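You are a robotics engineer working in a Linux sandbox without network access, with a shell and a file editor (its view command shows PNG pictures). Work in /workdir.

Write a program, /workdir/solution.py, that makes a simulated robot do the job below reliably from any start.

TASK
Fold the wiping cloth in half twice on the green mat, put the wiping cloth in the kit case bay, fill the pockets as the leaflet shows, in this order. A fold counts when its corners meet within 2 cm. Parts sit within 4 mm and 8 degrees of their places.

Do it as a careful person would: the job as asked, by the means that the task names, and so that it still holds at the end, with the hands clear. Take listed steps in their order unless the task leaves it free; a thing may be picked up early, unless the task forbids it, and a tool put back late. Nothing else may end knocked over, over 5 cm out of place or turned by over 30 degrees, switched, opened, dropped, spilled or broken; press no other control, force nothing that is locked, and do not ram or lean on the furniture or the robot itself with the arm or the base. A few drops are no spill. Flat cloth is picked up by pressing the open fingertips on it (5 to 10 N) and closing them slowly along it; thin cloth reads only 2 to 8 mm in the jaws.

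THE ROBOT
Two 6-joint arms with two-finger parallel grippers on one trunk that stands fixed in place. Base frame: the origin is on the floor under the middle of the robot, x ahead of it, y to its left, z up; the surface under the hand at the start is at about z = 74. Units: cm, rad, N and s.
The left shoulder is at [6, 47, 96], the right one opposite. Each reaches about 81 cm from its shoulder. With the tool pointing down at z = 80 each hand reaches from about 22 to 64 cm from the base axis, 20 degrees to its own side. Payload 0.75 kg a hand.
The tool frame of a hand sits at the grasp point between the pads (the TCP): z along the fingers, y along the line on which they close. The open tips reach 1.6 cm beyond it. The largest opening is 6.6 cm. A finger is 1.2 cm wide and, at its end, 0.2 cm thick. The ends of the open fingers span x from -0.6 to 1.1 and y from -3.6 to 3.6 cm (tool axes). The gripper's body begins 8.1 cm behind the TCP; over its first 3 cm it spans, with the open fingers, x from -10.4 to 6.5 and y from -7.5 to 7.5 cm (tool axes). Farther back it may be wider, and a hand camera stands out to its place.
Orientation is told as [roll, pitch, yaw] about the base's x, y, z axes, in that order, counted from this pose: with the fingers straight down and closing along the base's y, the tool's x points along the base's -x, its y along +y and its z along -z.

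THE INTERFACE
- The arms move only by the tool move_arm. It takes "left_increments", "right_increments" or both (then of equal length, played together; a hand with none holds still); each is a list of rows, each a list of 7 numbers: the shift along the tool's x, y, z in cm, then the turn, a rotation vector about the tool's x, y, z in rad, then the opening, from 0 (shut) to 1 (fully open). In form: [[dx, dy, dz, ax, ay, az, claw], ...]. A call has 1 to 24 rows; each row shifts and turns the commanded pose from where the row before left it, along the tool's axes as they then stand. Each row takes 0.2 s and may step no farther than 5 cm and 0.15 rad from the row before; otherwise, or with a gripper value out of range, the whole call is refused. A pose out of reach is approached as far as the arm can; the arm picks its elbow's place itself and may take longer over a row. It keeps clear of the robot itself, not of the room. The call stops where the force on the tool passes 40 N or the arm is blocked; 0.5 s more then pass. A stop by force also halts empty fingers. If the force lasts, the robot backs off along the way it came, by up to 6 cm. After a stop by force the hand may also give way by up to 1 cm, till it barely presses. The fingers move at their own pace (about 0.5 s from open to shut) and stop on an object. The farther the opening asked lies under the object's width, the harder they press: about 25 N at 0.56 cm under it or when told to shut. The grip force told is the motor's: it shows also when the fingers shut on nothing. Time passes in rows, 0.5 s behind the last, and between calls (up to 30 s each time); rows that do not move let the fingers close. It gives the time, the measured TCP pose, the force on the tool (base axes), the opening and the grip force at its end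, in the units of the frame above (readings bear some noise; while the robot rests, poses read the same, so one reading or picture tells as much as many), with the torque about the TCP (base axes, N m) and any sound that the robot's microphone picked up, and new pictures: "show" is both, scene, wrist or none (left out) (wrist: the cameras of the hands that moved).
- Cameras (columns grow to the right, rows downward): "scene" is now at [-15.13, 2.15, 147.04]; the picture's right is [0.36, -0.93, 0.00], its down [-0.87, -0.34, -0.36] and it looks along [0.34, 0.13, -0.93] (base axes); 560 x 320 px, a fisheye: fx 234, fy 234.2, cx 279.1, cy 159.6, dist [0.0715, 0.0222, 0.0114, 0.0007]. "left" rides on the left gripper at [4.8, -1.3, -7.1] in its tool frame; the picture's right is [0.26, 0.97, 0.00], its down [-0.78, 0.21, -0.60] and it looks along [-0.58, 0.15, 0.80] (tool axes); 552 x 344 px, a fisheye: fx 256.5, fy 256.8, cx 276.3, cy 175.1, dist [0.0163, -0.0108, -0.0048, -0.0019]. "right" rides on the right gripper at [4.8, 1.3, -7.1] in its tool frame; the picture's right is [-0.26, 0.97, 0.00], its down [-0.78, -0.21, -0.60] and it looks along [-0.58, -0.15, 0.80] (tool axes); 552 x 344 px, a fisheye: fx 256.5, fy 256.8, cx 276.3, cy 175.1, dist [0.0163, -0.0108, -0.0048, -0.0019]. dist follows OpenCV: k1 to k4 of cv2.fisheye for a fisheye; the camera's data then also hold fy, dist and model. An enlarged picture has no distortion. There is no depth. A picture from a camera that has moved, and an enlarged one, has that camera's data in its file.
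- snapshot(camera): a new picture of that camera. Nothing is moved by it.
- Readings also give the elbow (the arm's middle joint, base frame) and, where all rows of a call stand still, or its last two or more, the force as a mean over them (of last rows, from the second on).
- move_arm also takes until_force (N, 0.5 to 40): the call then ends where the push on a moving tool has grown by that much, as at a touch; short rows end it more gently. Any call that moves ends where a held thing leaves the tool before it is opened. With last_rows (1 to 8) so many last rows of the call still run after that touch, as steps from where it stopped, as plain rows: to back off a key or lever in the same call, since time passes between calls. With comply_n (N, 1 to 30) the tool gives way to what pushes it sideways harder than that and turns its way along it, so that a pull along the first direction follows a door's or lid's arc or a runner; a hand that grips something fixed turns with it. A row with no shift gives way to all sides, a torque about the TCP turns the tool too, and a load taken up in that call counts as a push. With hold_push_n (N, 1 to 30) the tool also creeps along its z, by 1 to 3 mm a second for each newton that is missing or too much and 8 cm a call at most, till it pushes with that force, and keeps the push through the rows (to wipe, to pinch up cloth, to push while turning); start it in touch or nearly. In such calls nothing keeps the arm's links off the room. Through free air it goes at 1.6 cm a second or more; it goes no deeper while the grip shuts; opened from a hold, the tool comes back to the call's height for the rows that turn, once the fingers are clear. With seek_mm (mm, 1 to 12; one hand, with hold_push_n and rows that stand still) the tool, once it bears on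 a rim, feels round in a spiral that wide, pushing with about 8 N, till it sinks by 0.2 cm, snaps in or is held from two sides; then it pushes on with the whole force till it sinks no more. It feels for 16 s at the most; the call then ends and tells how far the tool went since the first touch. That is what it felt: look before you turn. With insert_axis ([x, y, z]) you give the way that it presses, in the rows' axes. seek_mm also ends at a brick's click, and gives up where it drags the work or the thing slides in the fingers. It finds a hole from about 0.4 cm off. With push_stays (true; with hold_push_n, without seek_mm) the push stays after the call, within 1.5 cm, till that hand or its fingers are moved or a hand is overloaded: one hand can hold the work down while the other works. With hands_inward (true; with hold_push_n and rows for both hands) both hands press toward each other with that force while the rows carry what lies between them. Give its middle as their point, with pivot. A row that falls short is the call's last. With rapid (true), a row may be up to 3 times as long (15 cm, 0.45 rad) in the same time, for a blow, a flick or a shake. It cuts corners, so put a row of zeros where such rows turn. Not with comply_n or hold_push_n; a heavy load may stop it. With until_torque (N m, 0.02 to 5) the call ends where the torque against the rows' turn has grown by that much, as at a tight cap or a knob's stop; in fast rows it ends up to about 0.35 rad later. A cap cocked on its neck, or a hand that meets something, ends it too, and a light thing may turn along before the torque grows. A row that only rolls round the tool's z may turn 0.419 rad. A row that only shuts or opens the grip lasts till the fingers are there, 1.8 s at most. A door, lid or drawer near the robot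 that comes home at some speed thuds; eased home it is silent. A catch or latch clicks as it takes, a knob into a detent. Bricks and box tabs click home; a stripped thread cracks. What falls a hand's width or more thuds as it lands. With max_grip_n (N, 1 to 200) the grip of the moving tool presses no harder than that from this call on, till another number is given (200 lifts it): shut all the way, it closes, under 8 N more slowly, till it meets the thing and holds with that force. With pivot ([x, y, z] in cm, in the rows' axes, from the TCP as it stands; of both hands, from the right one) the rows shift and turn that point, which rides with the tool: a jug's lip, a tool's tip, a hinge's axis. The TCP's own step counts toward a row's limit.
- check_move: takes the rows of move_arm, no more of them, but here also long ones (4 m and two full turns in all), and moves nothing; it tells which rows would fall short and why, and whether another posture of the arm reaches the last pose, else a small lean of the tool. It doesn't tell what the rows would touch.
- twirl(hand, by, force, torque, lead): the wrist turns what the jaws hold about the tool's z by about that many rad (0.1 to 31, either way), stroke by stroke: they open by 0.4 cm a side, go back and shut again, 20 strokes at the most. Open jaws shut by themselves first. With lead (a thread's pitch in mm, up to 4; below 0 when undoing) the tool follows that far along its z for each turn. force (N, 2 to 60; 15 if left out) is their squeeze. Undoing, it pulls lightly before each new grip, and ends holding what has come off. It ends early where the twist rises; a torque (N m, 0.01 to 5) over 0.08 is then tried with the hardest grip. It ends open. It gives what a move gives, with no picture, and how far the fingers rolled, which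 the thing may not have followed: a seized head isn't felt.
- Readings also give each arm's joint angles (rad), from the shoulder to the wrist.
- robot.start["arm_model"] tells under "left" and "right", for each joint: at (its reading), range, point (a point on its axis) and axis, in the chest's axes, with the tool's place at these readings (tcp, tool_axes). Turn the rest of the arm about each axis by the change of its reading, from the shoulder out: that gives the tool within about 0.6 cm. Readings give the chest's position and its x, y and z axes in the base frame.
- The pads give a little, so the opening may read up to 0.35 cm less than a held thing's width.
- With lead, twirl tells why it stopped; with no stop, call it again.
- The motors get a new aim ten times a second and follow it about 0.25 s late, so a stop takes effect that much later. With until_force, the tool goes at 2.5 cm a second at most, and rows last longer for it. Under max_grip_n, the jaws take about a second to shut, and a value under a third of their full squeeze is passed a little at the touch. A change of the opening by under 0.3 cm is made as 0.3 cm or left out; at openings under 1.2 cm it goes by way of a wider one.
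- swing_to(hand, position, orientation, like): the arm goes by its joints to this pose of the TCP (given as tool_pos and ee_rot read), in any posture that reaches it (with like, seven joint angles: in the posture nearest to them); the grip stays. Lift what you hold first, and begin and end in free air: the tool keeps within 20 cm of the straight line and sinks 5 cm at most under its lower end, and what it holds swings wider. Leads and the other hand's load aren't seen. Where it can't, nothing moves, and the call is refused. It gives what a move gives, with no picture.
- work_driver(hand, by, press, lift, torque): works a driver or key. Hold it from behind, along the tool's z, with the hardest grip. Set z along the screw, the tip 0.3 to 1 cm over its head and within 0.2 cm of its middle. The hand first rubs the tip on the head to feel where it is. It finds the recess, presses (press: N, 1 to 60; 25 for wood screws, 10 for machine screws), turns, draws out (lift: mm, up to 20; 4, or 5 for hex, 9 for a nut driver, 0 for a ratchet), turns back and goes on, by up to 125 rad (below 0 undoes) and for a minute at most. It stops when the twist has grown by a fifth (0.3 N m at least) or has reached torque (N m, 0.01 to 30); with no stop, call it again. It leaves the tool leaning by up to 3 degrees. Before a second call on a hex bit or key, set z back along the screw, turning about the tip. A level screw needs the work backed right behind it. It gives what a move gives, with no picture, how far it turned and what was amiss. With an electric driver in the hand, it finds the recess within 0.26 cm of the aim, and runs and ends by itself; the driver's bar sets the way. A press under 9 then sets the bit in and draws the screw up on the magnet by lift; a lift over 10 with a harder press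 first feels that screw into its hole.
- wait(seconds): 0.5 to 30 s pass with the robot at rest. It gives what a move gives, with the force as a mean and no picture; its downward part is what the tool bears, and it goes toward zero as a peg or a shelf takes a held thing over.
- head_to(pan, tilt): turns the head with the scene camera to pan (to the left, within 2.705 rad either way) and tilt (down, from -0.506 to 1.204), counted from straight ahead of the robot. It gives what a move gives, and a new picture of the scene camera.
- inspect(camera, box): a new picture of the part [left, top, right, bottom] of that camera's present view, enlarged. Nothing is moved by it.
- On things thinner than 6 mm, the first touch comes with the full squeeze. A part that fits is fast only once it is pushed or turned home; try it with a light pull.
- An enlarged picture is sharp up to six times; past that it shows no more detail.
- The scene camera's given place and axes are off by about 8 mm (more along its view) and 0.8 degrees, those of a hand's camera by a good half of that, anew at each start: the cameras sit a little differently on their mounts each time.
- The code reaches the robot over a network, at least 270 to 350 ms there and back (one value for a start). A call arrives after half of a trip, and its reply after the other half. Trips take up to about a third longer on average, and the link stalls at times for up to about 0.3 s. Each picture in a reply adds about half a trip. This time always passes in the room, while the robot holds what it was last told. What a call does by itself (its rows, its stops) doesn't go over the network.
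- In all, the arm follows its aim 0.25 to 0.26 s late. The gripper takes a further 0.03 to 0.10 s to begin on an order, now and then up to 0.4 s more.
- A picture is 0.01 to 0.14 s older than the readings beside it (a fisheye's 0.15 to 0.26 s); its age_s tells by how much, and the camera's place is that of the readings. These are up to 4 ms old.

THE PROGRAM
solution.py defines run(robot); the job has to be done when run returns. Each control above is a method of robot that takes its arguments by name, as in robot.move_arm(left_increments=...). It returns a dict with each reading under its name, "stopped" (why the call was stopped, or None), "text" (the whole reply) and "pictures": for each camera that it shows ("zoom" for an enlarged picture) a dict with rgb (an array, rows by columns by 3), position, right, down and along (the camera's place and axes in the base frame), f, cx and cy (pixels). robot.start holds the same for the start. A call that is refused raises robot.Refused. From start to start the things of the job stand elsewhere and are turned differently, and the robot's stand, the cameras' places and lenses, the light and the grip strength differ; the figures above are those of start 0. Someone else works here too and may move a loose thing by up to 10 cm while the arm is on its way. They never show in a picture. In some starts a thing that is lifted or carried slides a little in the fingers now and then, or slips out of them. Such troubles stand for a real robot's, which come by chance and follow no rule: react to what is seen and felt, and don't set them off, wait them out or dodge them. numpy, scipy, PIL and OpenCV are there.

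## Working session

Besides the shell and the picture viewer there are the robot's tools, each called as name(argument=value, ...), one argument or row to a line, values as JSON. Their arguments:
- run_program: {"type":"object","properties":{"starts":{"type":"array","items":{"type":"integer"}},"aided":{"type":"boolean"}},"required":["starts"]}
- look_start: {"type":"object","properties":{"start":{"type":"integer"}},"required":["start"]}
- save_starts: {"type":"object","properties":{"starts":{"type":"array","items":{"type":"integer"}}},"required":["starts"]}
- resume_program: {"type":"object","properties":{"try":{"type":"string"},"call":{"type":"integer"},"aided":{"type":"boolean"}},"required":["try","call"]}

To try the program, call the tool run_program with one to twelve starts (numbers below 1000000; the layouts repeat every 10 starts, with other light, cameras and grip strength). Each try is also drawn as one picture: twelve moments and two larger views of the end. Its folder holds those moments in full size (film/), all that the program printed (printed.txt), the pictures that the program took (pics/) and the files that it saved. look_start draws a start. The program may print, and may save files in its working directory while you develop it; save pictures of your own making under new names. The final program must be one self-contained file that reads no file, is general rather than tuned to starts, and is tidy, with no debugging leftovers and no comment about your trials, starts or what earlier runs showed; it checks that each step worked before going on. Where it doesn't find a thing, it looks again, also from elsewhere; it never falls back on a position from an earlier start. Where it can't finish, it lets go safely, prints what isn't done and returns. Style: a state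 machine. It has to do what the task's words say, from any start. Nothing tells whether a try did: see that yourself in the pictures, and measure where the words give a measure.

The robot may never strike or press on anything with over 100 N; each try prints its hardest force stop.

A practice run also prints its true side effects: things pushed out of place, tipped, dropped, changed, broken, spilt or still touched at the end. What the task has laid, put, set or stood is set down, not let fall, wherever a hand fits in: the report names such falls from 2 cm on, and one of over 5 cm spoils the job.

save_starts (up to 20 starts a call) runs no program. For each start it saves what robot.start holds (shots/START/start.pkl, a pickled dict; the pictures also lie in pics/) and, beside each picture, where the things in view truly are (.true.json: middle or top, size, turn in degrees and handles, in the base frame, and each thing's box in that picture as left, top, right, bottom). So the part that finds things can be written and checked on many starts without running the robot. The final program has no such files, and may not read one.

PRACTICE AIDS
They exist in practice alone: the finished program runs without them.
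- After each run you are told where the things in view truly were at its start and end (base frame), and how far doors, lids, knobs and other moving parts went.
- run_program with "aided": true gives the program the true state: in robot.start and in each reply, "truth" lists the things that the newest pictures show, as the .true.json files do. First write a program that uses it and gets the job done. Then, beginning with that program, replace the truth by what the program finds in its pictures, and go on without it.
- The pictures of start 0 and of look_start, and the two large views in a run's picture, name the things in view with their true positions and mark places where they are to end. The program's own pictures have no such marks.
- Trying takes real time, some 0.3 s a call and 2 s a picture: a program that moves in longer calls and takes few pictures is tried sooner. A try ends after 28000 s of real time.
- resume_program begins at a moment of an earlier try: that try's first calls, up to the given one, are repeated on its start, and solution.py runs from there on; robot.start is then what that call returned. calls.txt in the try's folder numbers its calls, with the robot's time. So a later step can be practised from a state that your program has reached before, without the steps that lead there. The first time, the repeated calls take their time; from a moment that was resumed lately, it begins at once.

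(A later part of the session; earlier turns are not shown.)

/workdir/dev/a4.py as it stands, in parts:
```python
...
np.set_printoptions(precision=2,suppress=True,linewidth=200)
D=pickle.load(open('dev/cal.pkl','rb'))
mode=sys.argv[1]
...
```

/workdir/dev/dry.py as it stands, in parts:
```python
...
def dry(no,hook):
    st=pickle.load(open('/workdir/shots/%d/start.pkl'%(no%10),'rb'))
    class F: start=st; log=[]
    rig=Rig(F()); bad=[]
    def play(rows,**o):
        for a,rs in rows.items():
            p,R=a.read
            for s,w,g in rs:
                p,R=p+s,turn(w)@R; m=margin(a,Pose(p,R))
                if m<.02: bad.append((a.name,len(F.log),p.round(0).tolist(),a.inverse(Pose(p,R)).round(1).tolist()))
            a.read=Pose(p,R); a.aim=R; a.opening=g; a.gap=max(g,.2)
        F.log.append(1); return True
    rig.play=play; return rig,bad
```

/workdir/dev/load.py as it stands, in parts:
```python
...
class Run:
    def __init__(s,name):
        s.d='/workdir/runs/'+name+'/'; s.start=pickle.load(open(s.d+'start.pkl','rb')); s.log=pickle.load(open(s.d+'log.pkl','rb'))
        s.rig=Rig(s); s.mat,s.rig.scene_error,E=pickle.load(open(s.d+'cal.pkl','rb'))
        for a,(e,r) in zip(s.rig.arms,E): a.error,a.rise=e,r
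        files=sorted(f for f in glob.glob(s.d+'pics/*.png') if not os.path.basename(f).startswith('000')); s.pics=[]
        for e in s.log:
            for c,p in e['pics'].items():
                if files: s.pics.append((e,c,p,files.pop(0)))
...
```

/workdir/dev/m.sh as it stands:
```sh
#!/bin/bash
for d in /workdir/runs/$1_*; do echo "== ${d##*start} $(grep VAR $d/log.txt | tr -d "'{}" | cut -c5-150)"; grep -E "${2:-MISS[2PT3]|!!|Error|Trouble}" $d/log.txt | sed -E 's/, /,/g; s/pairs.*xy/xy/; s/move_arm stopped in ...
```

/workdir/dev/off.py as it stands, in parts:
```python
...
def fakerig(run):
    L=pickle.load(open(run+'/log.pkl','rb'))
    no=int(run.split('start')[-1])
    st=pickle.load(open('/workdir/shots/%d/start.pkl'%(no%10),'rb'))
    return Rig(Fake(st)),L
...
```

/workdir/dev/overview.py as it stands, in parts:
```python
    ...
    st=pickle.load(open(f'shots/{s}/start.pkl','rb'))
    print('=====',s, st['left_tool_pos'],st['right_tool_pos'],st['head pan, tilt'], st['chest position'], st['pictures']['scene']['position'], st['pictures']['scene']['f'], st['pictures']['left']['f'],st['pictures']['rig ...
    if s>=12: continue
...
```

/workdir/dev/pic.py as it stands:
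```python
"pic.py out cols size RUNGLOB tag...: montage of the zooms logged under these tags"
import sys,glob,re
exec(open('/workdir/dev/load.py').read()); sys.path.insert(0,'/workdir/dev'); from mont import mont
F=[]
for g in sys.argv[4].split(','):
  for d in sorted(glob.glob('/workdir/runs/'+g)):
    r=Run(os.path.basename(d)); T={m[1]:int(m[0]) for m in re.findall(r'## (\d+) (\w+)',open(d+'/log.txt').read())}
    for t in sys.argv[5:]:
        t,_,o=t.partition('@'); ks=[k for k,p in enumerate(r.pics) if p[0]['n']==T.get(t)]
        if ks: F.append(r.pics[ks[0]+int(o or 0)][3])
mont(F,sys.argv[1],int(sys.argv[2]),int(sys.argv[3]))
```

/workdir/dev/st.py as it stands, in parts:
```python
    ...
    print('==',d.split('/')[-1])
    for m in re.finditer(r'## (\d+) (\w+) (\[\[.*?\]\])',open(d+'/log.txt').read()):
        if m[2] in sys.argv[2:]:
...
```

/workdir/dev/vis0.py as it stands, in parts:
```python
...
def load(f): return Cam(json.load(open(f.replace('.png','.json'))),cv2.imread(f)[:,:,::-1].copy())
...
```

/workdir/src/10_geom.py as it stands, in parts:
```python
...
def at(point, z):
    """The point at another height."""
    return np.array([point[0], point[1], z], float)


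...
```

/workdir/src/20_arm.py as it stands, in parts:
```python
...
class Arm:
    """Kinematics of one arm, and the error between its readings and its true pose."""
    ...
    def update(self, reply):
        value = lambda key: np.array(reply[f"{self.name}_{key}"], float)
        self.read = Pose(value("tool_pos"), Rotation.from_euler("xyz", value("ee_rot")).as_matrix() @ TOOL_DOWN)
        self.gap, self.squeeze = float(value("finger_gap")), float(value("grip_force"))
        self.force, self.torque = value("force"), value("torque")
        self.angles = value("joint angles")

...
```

View /workdir/view/a.png

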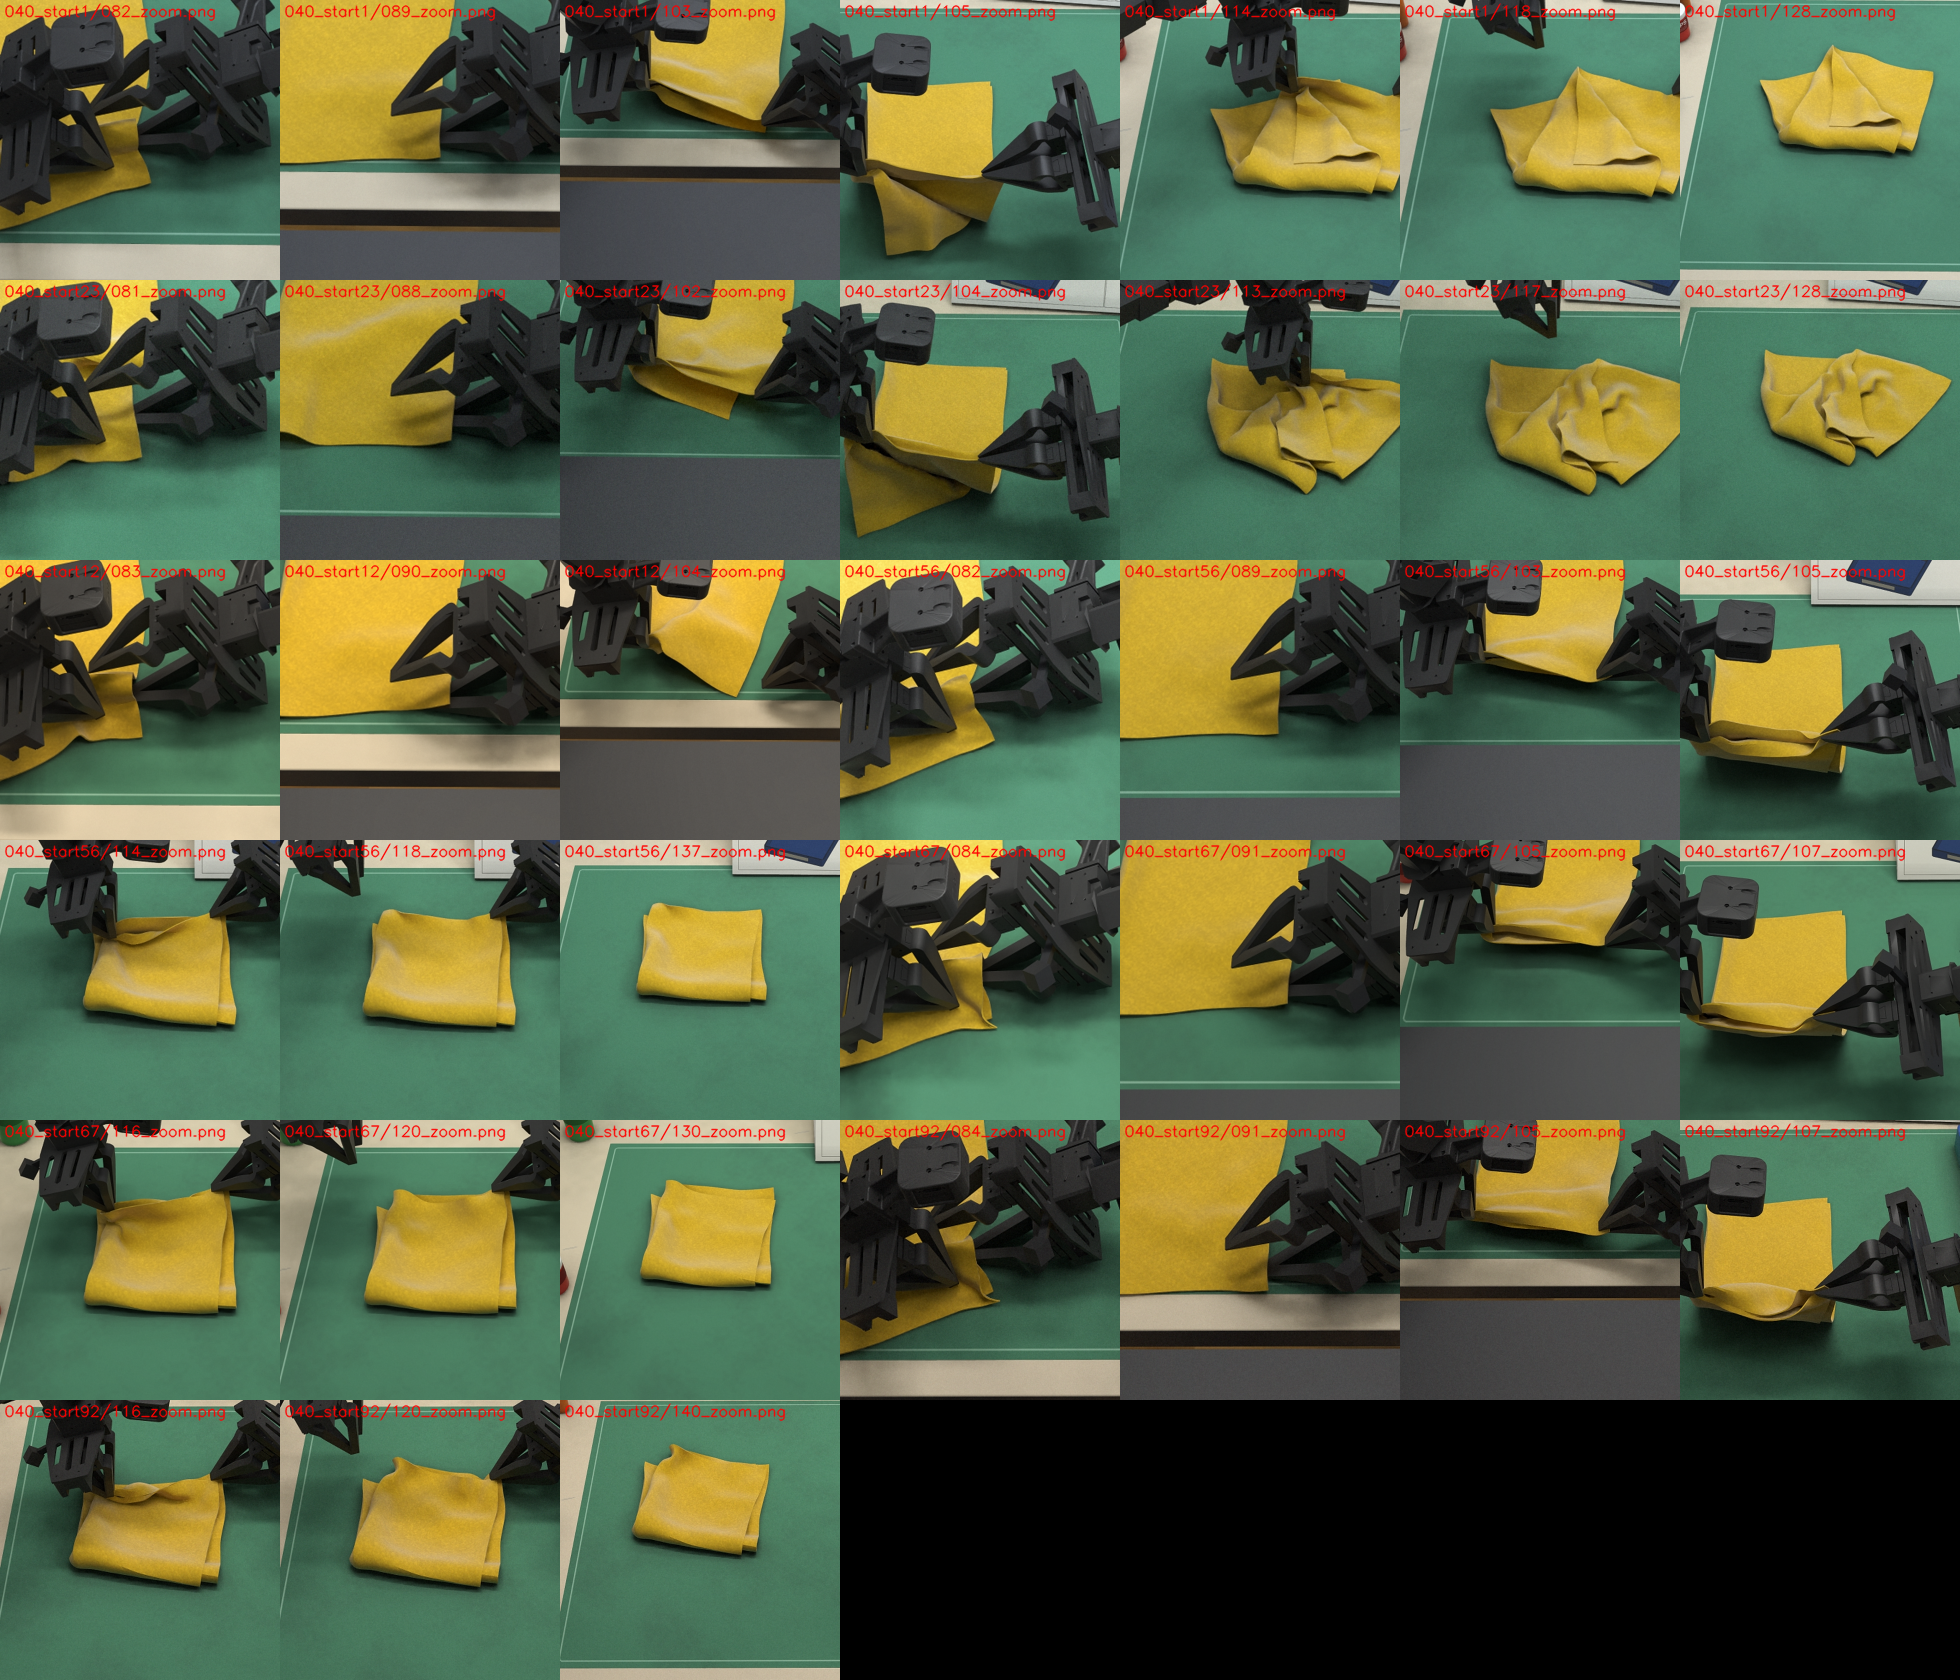

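```bash
cd /workdir; cat dev/load.py; cat > dev/tip.py <<'E'
"tip.py RUNGLOB corners tags...: lower fingertip of the right hand and two corners, relative to the corner at 'turned'"
import sys,glob,re
exec(open('/workdir/dev/load.py').read())
np.set_printoptions(precision=1,suppress=True,linewidth=250)
idx=[int(c) for c in sys.argv[2]]
for d in sorted(glob.glob('/workdir/runs/'+sys.argv[1]),key=lambda d:int(d.split('start')[-1])):
    txt=open(d+'/log.txt').read(); L=pickle.load(open(d+'/log.pkl','rb')); st=pickle.load(open(d+'/start.pkl','rb')); mat,se,E=pickle.load(open(d+'/cal.pkl','rb'))
    a=Arm('right',st); a.error,a.rise=E[1]; out=[]; o=None
    for m in re.finditer(r'## (\d+) (\w+) (\[\[.*?\]\])',txt):
        C=np.array(eval(m[3]))
        if m[2]=='turned': o=at(C[2],74)
        if m[2] in sys.argv[3:]:
            for e in L[:int(m[1])][::-1]:
                if 'right_tool_pos' in e['r']: a.update(e['r']); break
            P=a.pose; low=a.tip-P.R[:,1]*np.sign(P.R[2,1])*a.gap/2
            out.append('%s %s'%(m[2],' '.join(str(v) for v in (low-o,*(C[idx]-o)))))
    print(d.split('start')[-1],re.sub(' +',' ',' | '.join(out)))
E
python3 dev/tip.py '040_*' 12 under run shut lift2
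```

```text
import pickle,json,glob,os,sys,cv2,numpy as np
G={}; exec(''.join(open(f).read() for f in sorted(glob.glob('/workdir/src/[1-8]*.py'))),G); globals().update(G)
np.set_printoptions(precision=2,suppress=True,linewidth=220)
class Run:
    def __init__(s,name):
        s.d='/workdir/runs/'+name+'/'; s.start=pickle.load(open(s.d+'start.pkl','rb')); s.log=pickle.load(open(s.d+'log.pkl','rb'))
        s.rig=Rig(s); s.mat,s.rig.scene_error,E=pickle.load(open(s.d+'cal.pkl','rb'))
        for a,(e,r) in zip(s.rig.arms,E): a.error,a.rise=e,r
        files=sorted(f for f in glob.glob(s.d+'pics/*.png') if not os.path.basename(f).startswith('000')); s.pics=[]
        for e in s.log:
            for c,p in e['pics'].items():
                if files: s.pics.append((e,c,p,files.pop(0)))
    def view(s,k):
        e,c,p,f=s.pics[k]; cam=e['kw'].get('camera',c); arm={a.name:a for a in s.rig.arms}.get(cam)
        return s.rig.corrected(View(dict(p,rgb=cv2.imread(f)[:,:,::-1])),arm)
    def truth(s,k): return {t['name']:t for t in s.pics[k][0]['r'].get('truth') or []}
    def zooms(s): return [k for k,p in enumerate(s.pics) if p[1]=='zoom']
1 under [8.7 2.3 0.6] [5.6 0.1 0.1] [ 4.4 -0.5 0.5] | run [2.6 2.6 0.6] [1.3 1.3 0.9] [0.3 1.1 0.9] | shut [0.2 3.2 1.2] [1.4 0.9 0.1] [0.2 1.3 2. ] | lift2 [-0.1 2.6 3.8] [0.1 2.2 0.1] [0. 0.9 4.7]
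12 under [9.2 1.7 0.5] [5.7 0.2 0.3] [ 5. -0.1 0.3] | run [2. 3.1 0.5] [1.8 1.4 1.4] [0.8 1.1 1.6] | shut [-0.3 3.7 1. ] [1.8 1.1 0.1] [1.3 1.1 1.8] | lift2 [-0.5 3. 3.6] [0.1 5.6 0.1] [-0.7 5.8 0.2]
23 under [8.6 2.6 0.8] [5. 3.5 0. ] [4.7 0.2 0.7] | run [3.1 3.3 0.8] [1.5 4. 0.1] [0.7 0.8 1.7] | shut [0.3 4.2 1.3] [1. 3.9 0.1] [0.4 1.2 2.6] | lift2 [0.1 3.8 4.3] [-0.6 6.4 0.1] [0.5 1. 5.7]
30 under [9. 2.3 0.5] [4.5 0.1 0.1] [ 3.9 -0.4 0.4] | run [3.5 2.4 0.5] [0.6 1.9 0.5] [-0.1 1.4 0.8] | shut [1. 3.2 1.1] [0.7 2. 1.6] [0. 1.5 2.1] | lift2 [1. 2.8 4. ] [0.6 1.7 4.5] [0. 1.2 5. ]
45 under [9.8 2.6 0.4] [4.7 0.1 0.1] [ 4.2 -0.7 0.2] | run [3.1 3.2 0.4] [1.1 1.9 1.1] [0.4 1.4 1.6] | shut [1.1 3.7 1. ] [1.4 2.1 1.9] [0.9 1.5 2.6] | lift2 [0.9 3.3 4.1] [0.5 2.6 0.1] [0.9 1. 5.7]
56 under [9.1 2.7 0.5] [ 4.8 -0.1 0.1] [ 4.6 -0.7 0.6] | run [2.7 2.8 0.5] [-0.1 2.2 0.4] [-0.8 1.8 0.6] | shut [0.4 3.3 1. ] [-0.3 2.3 1.6] [-0.8 1.8 2. ] | lift2 [0.3 3. 4.3] [-0.3 2. 4.9] [-0.8 1.6 5.4]
67 under [8.8 2.6 0.4] [4.5 0.1 0.3] [ 3.7 -0.4 0.3] | run [2.3 2.5 0.4] [1.1 1.2 1.1] [0.2 1. 1.4] | shut [0.9 2.7 1.1] [1.2 1.3 2. ] [0.3 1. 2.3] | lift2 [1. 2.8 5. ] [1.3 1.4 5.9] [0.4 1.1 6.2]
78 under [9.6 2.9 0.5] [6.5 0.4 1.2] [ 4.6 -0.7 1.1] | run [2.9 3.4 0.4] [1.8 1.3 1.4] [0.3 1.2 1.4] | shut [1.9 3.5 1.2] [1.9 1.4 2.3] [0.7 1.2 2.5] | lift2 [2. 3.6 5.4] [2. 1.5 6.5] [0.9 1.3 6.7]
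89 under [10. 3.2 0.5] [4.3 0.4 0.1] [ 4. -0.2 0.3] | run [2.6 3.1 0.4] [-0.4 2.7 0.5] [-0.9 2.2 0.8] | shut [1.4 3.2 1.1] [-0.4 2.6 1.4] [-0.9 2.1 1.8] | lift2 [1.7 3.4 5.5] [-0.1 2.7 5.7] [-0.7 2.3 6.1]
92 under [9.3 2.8 0.5] [ 5.4 -0.4 0.3] [ 4.4 -0.9 0.5] | run [1.7 2.5 0.5] [0.3 2.1 0.6] [-0.7 1.8 0.9] | shut [0.5 2.6 1.2] [0.2 2. 1.5] [-0.7 1.8 1.7] | lift2 [0.8 2.6 5.1] [0.4 2.1 5.4] [-0.6 1.9 5.6]
106 under [9.3 2.7 0.6] [6.6 1.2 1.1] [ 5.2 -0.3 1.5] | run [2.6 2.7 0.6] [0.7 2. 0.7] [-0.2 1.6 1. ] | shut [1.1 3.1 1.3] [0.7 2.1 1.8] [0. 1.7 2.2] | lift2 [1.2 2.9 5. ] [0.9 2. 5.6] [0.1 1.6 6. ]
113 under [8.6 3.4 0.6] [5. 0. 0.1] [ 4.9 -0.7 0.2] | run [2.1 3.4 0.6] [0.2 1.9 0.5] [-0.4 1.4 0.5] | shut [0.5 3.8 1.3] [0.2 2. 1.8] [-0.4 1.7 2.3] | lift2 [0.5 3.6 5. ] [0.3 1.9 5.5] [-0.2 1.5 6.1]
```

```bash
cd /workdir; python3 dev/pic.py view/a.png 4 480 '040_start1,040_start23,040_start56' run run@1 shut top2@1
```

```text
(no output)
```

View /workdir/view/a.png

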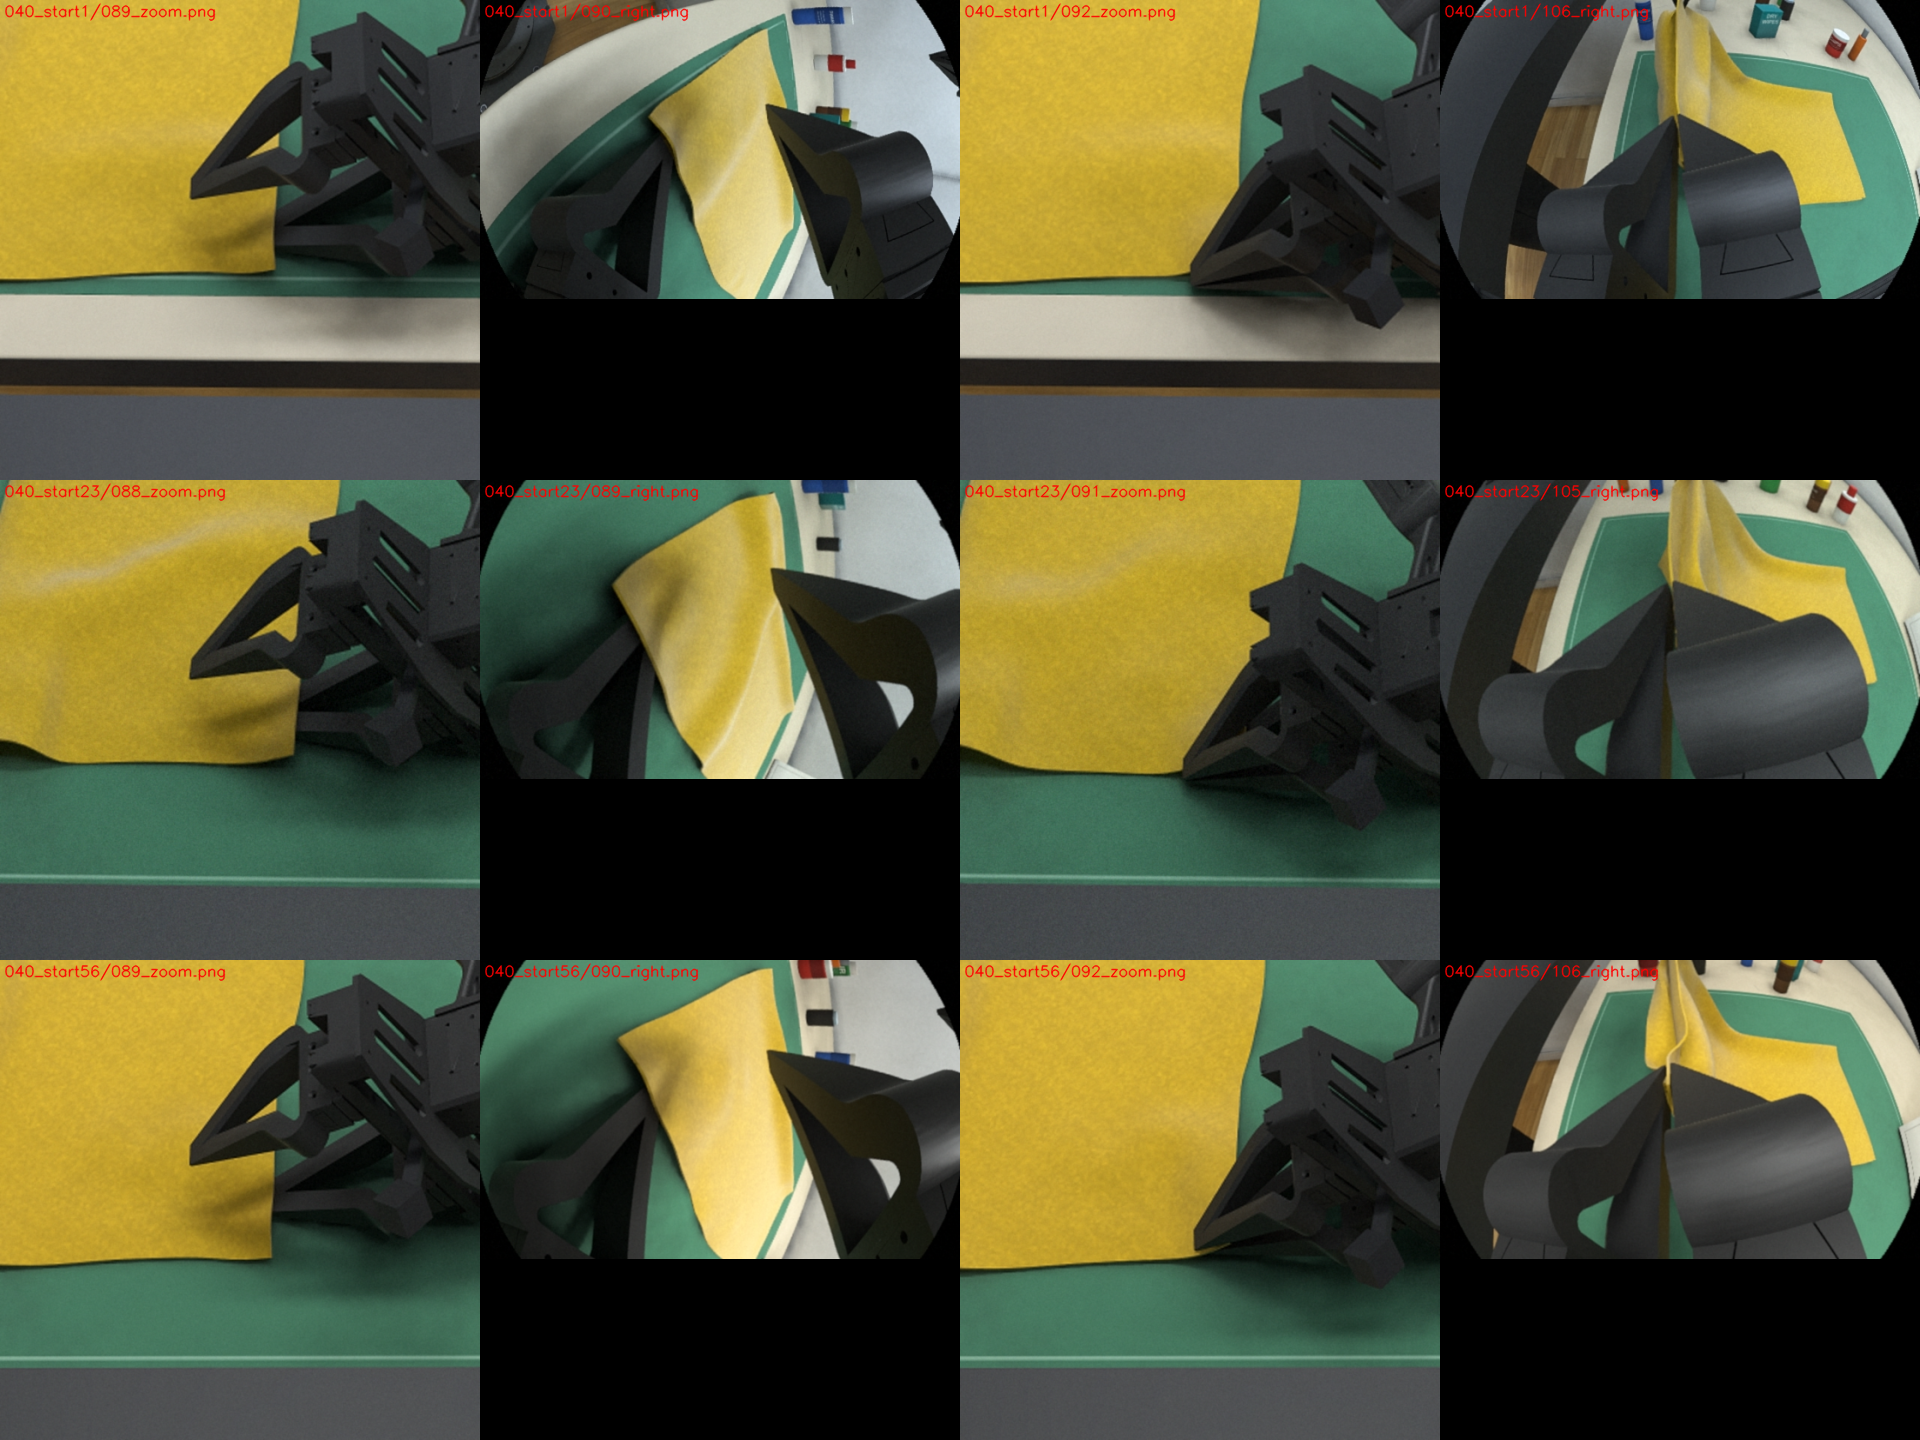

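```bash
cd /workdir; python3 - <<'E'
import re,numpy as np
np.set_printoptions(precision=1,suppress=True,linewidth=250)
for s in (30,56,67,78,89,92,106,113):
    t=open('runs/040_start%d/log.txt'%s).read(); o=None; out=[]
    for m in re.finditer(r'## (\d+) (\w+) (\[\[.*?\]\])',t):
        C=np.array(eval(m[3]))
        if m[2]=='late': o=C[[0,3]].mean(0)
        if m[2] in('laid2','left2','pin2','out2','fold2'): out.append('%s %s b%s'%(m[2],C[[1,2]].mean(0)-o,(C[[0,3]].mean(0)-o)[:2]))
    print(s,re.sub(' +',' ',' '.join(out)))
E
python3 dev/pic.py view/a.png 4 480 '040_start30,040_start56,040_start78,040_start113' late left2@1
```

```text
30 laid2 [-1.2 0.3 4.1] b[-0.1 -0.2] left2 [-1.2 0.3 4.1] b[-0.1 -0.2] pin2 [-1. 0.3 4.2] b[ 0. -0.3] out2 [ 0.6 -1.2 0.3] b[ 0.1 -0.4] fold2 [ 0.6 -0.9 0.3] b[ 0. -0.]
56 laid2 [-0.2 0.3 3. ] b[ 0.2 -0.1] left2 [-0.2 0.3 2.9] b[ 0.2 -0.2] pin2 [-0.2 0.3 2.7] b[ 0.2 -0.2] out2 [-0. -0.7 0.4] b[ 0.1 -0.3] fold2 [-0.3 -0.3 0.4] b[-0.1 0.1]
67 laid2 [-1.8 0.1 5.3] b[0. 0.] left2 [-1.7 0. 5.2] b[0. 0.] out2 [-1.2 -1.4 1. ] b[ 0. -0.] fold2 [-1.2 -1.4 1. ] b[ 0. -0.]
78 laid2 [-0.8 0.2 2.7] b[0.2 0.1] left2 [-0.6 0.3 2.7] b[0.2 0.1] pin2 [-0.8 0.3 2.6] b[0.2 0.1] out2 [-0.9 -1. 0.4] b[-0.3 -0.5] fold2 [-1. -0.8 0.3] b[-0.4 -0.1]
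89 laid2 [-0.8 0. 2. ] b[ 0.2 -0.1] left2 [-0.8 0.1 2. ] b[0.3 0. ] out2 [-1.7 -6. 0.4] b[-0.3 -5.2] fold2 [-1.7 -6. 0.4] b[-0.3 -5.2]
92 laid2 [-0.2 -0.3 2.4] b[0. 0.] left2 [-0.2 -0.2 2.3] b[ 0. -0.1] pin2 [-0.2 -0.2 2.2] b[ 0. -0.3] out2 [-0.5 -1.8 0.5] b[ 0. -0.5] fold2 [-0.8 -1.7 0.6] b[-0.2 -0.1]
106 laid2 [-1.5 0.2 4.2] b[ 0. -0.2] left2 [-1.5 0.2 4.1] b[ 0. -0.2] out2 [-0.4 -1.2 0.4] b[-0.1 -0.3] fold2 [-0.4 -1.2 0.4] b[-0.1 -0.3]
113 laid2 [-0.2 0.3 4. ] b[ 0.2 -0.1] left2 [-0.2 0.3 4. ] b[ 0.2 -0.1] pin2 [-0.2 0.3 3.9] b[ 0.3 -0.3] out2 [ 0.3 -1.2 0.3] b[ 0.3 -0.4] fold2 [ 0.2 -0.7 0.5] b[0.2 0.1]
```

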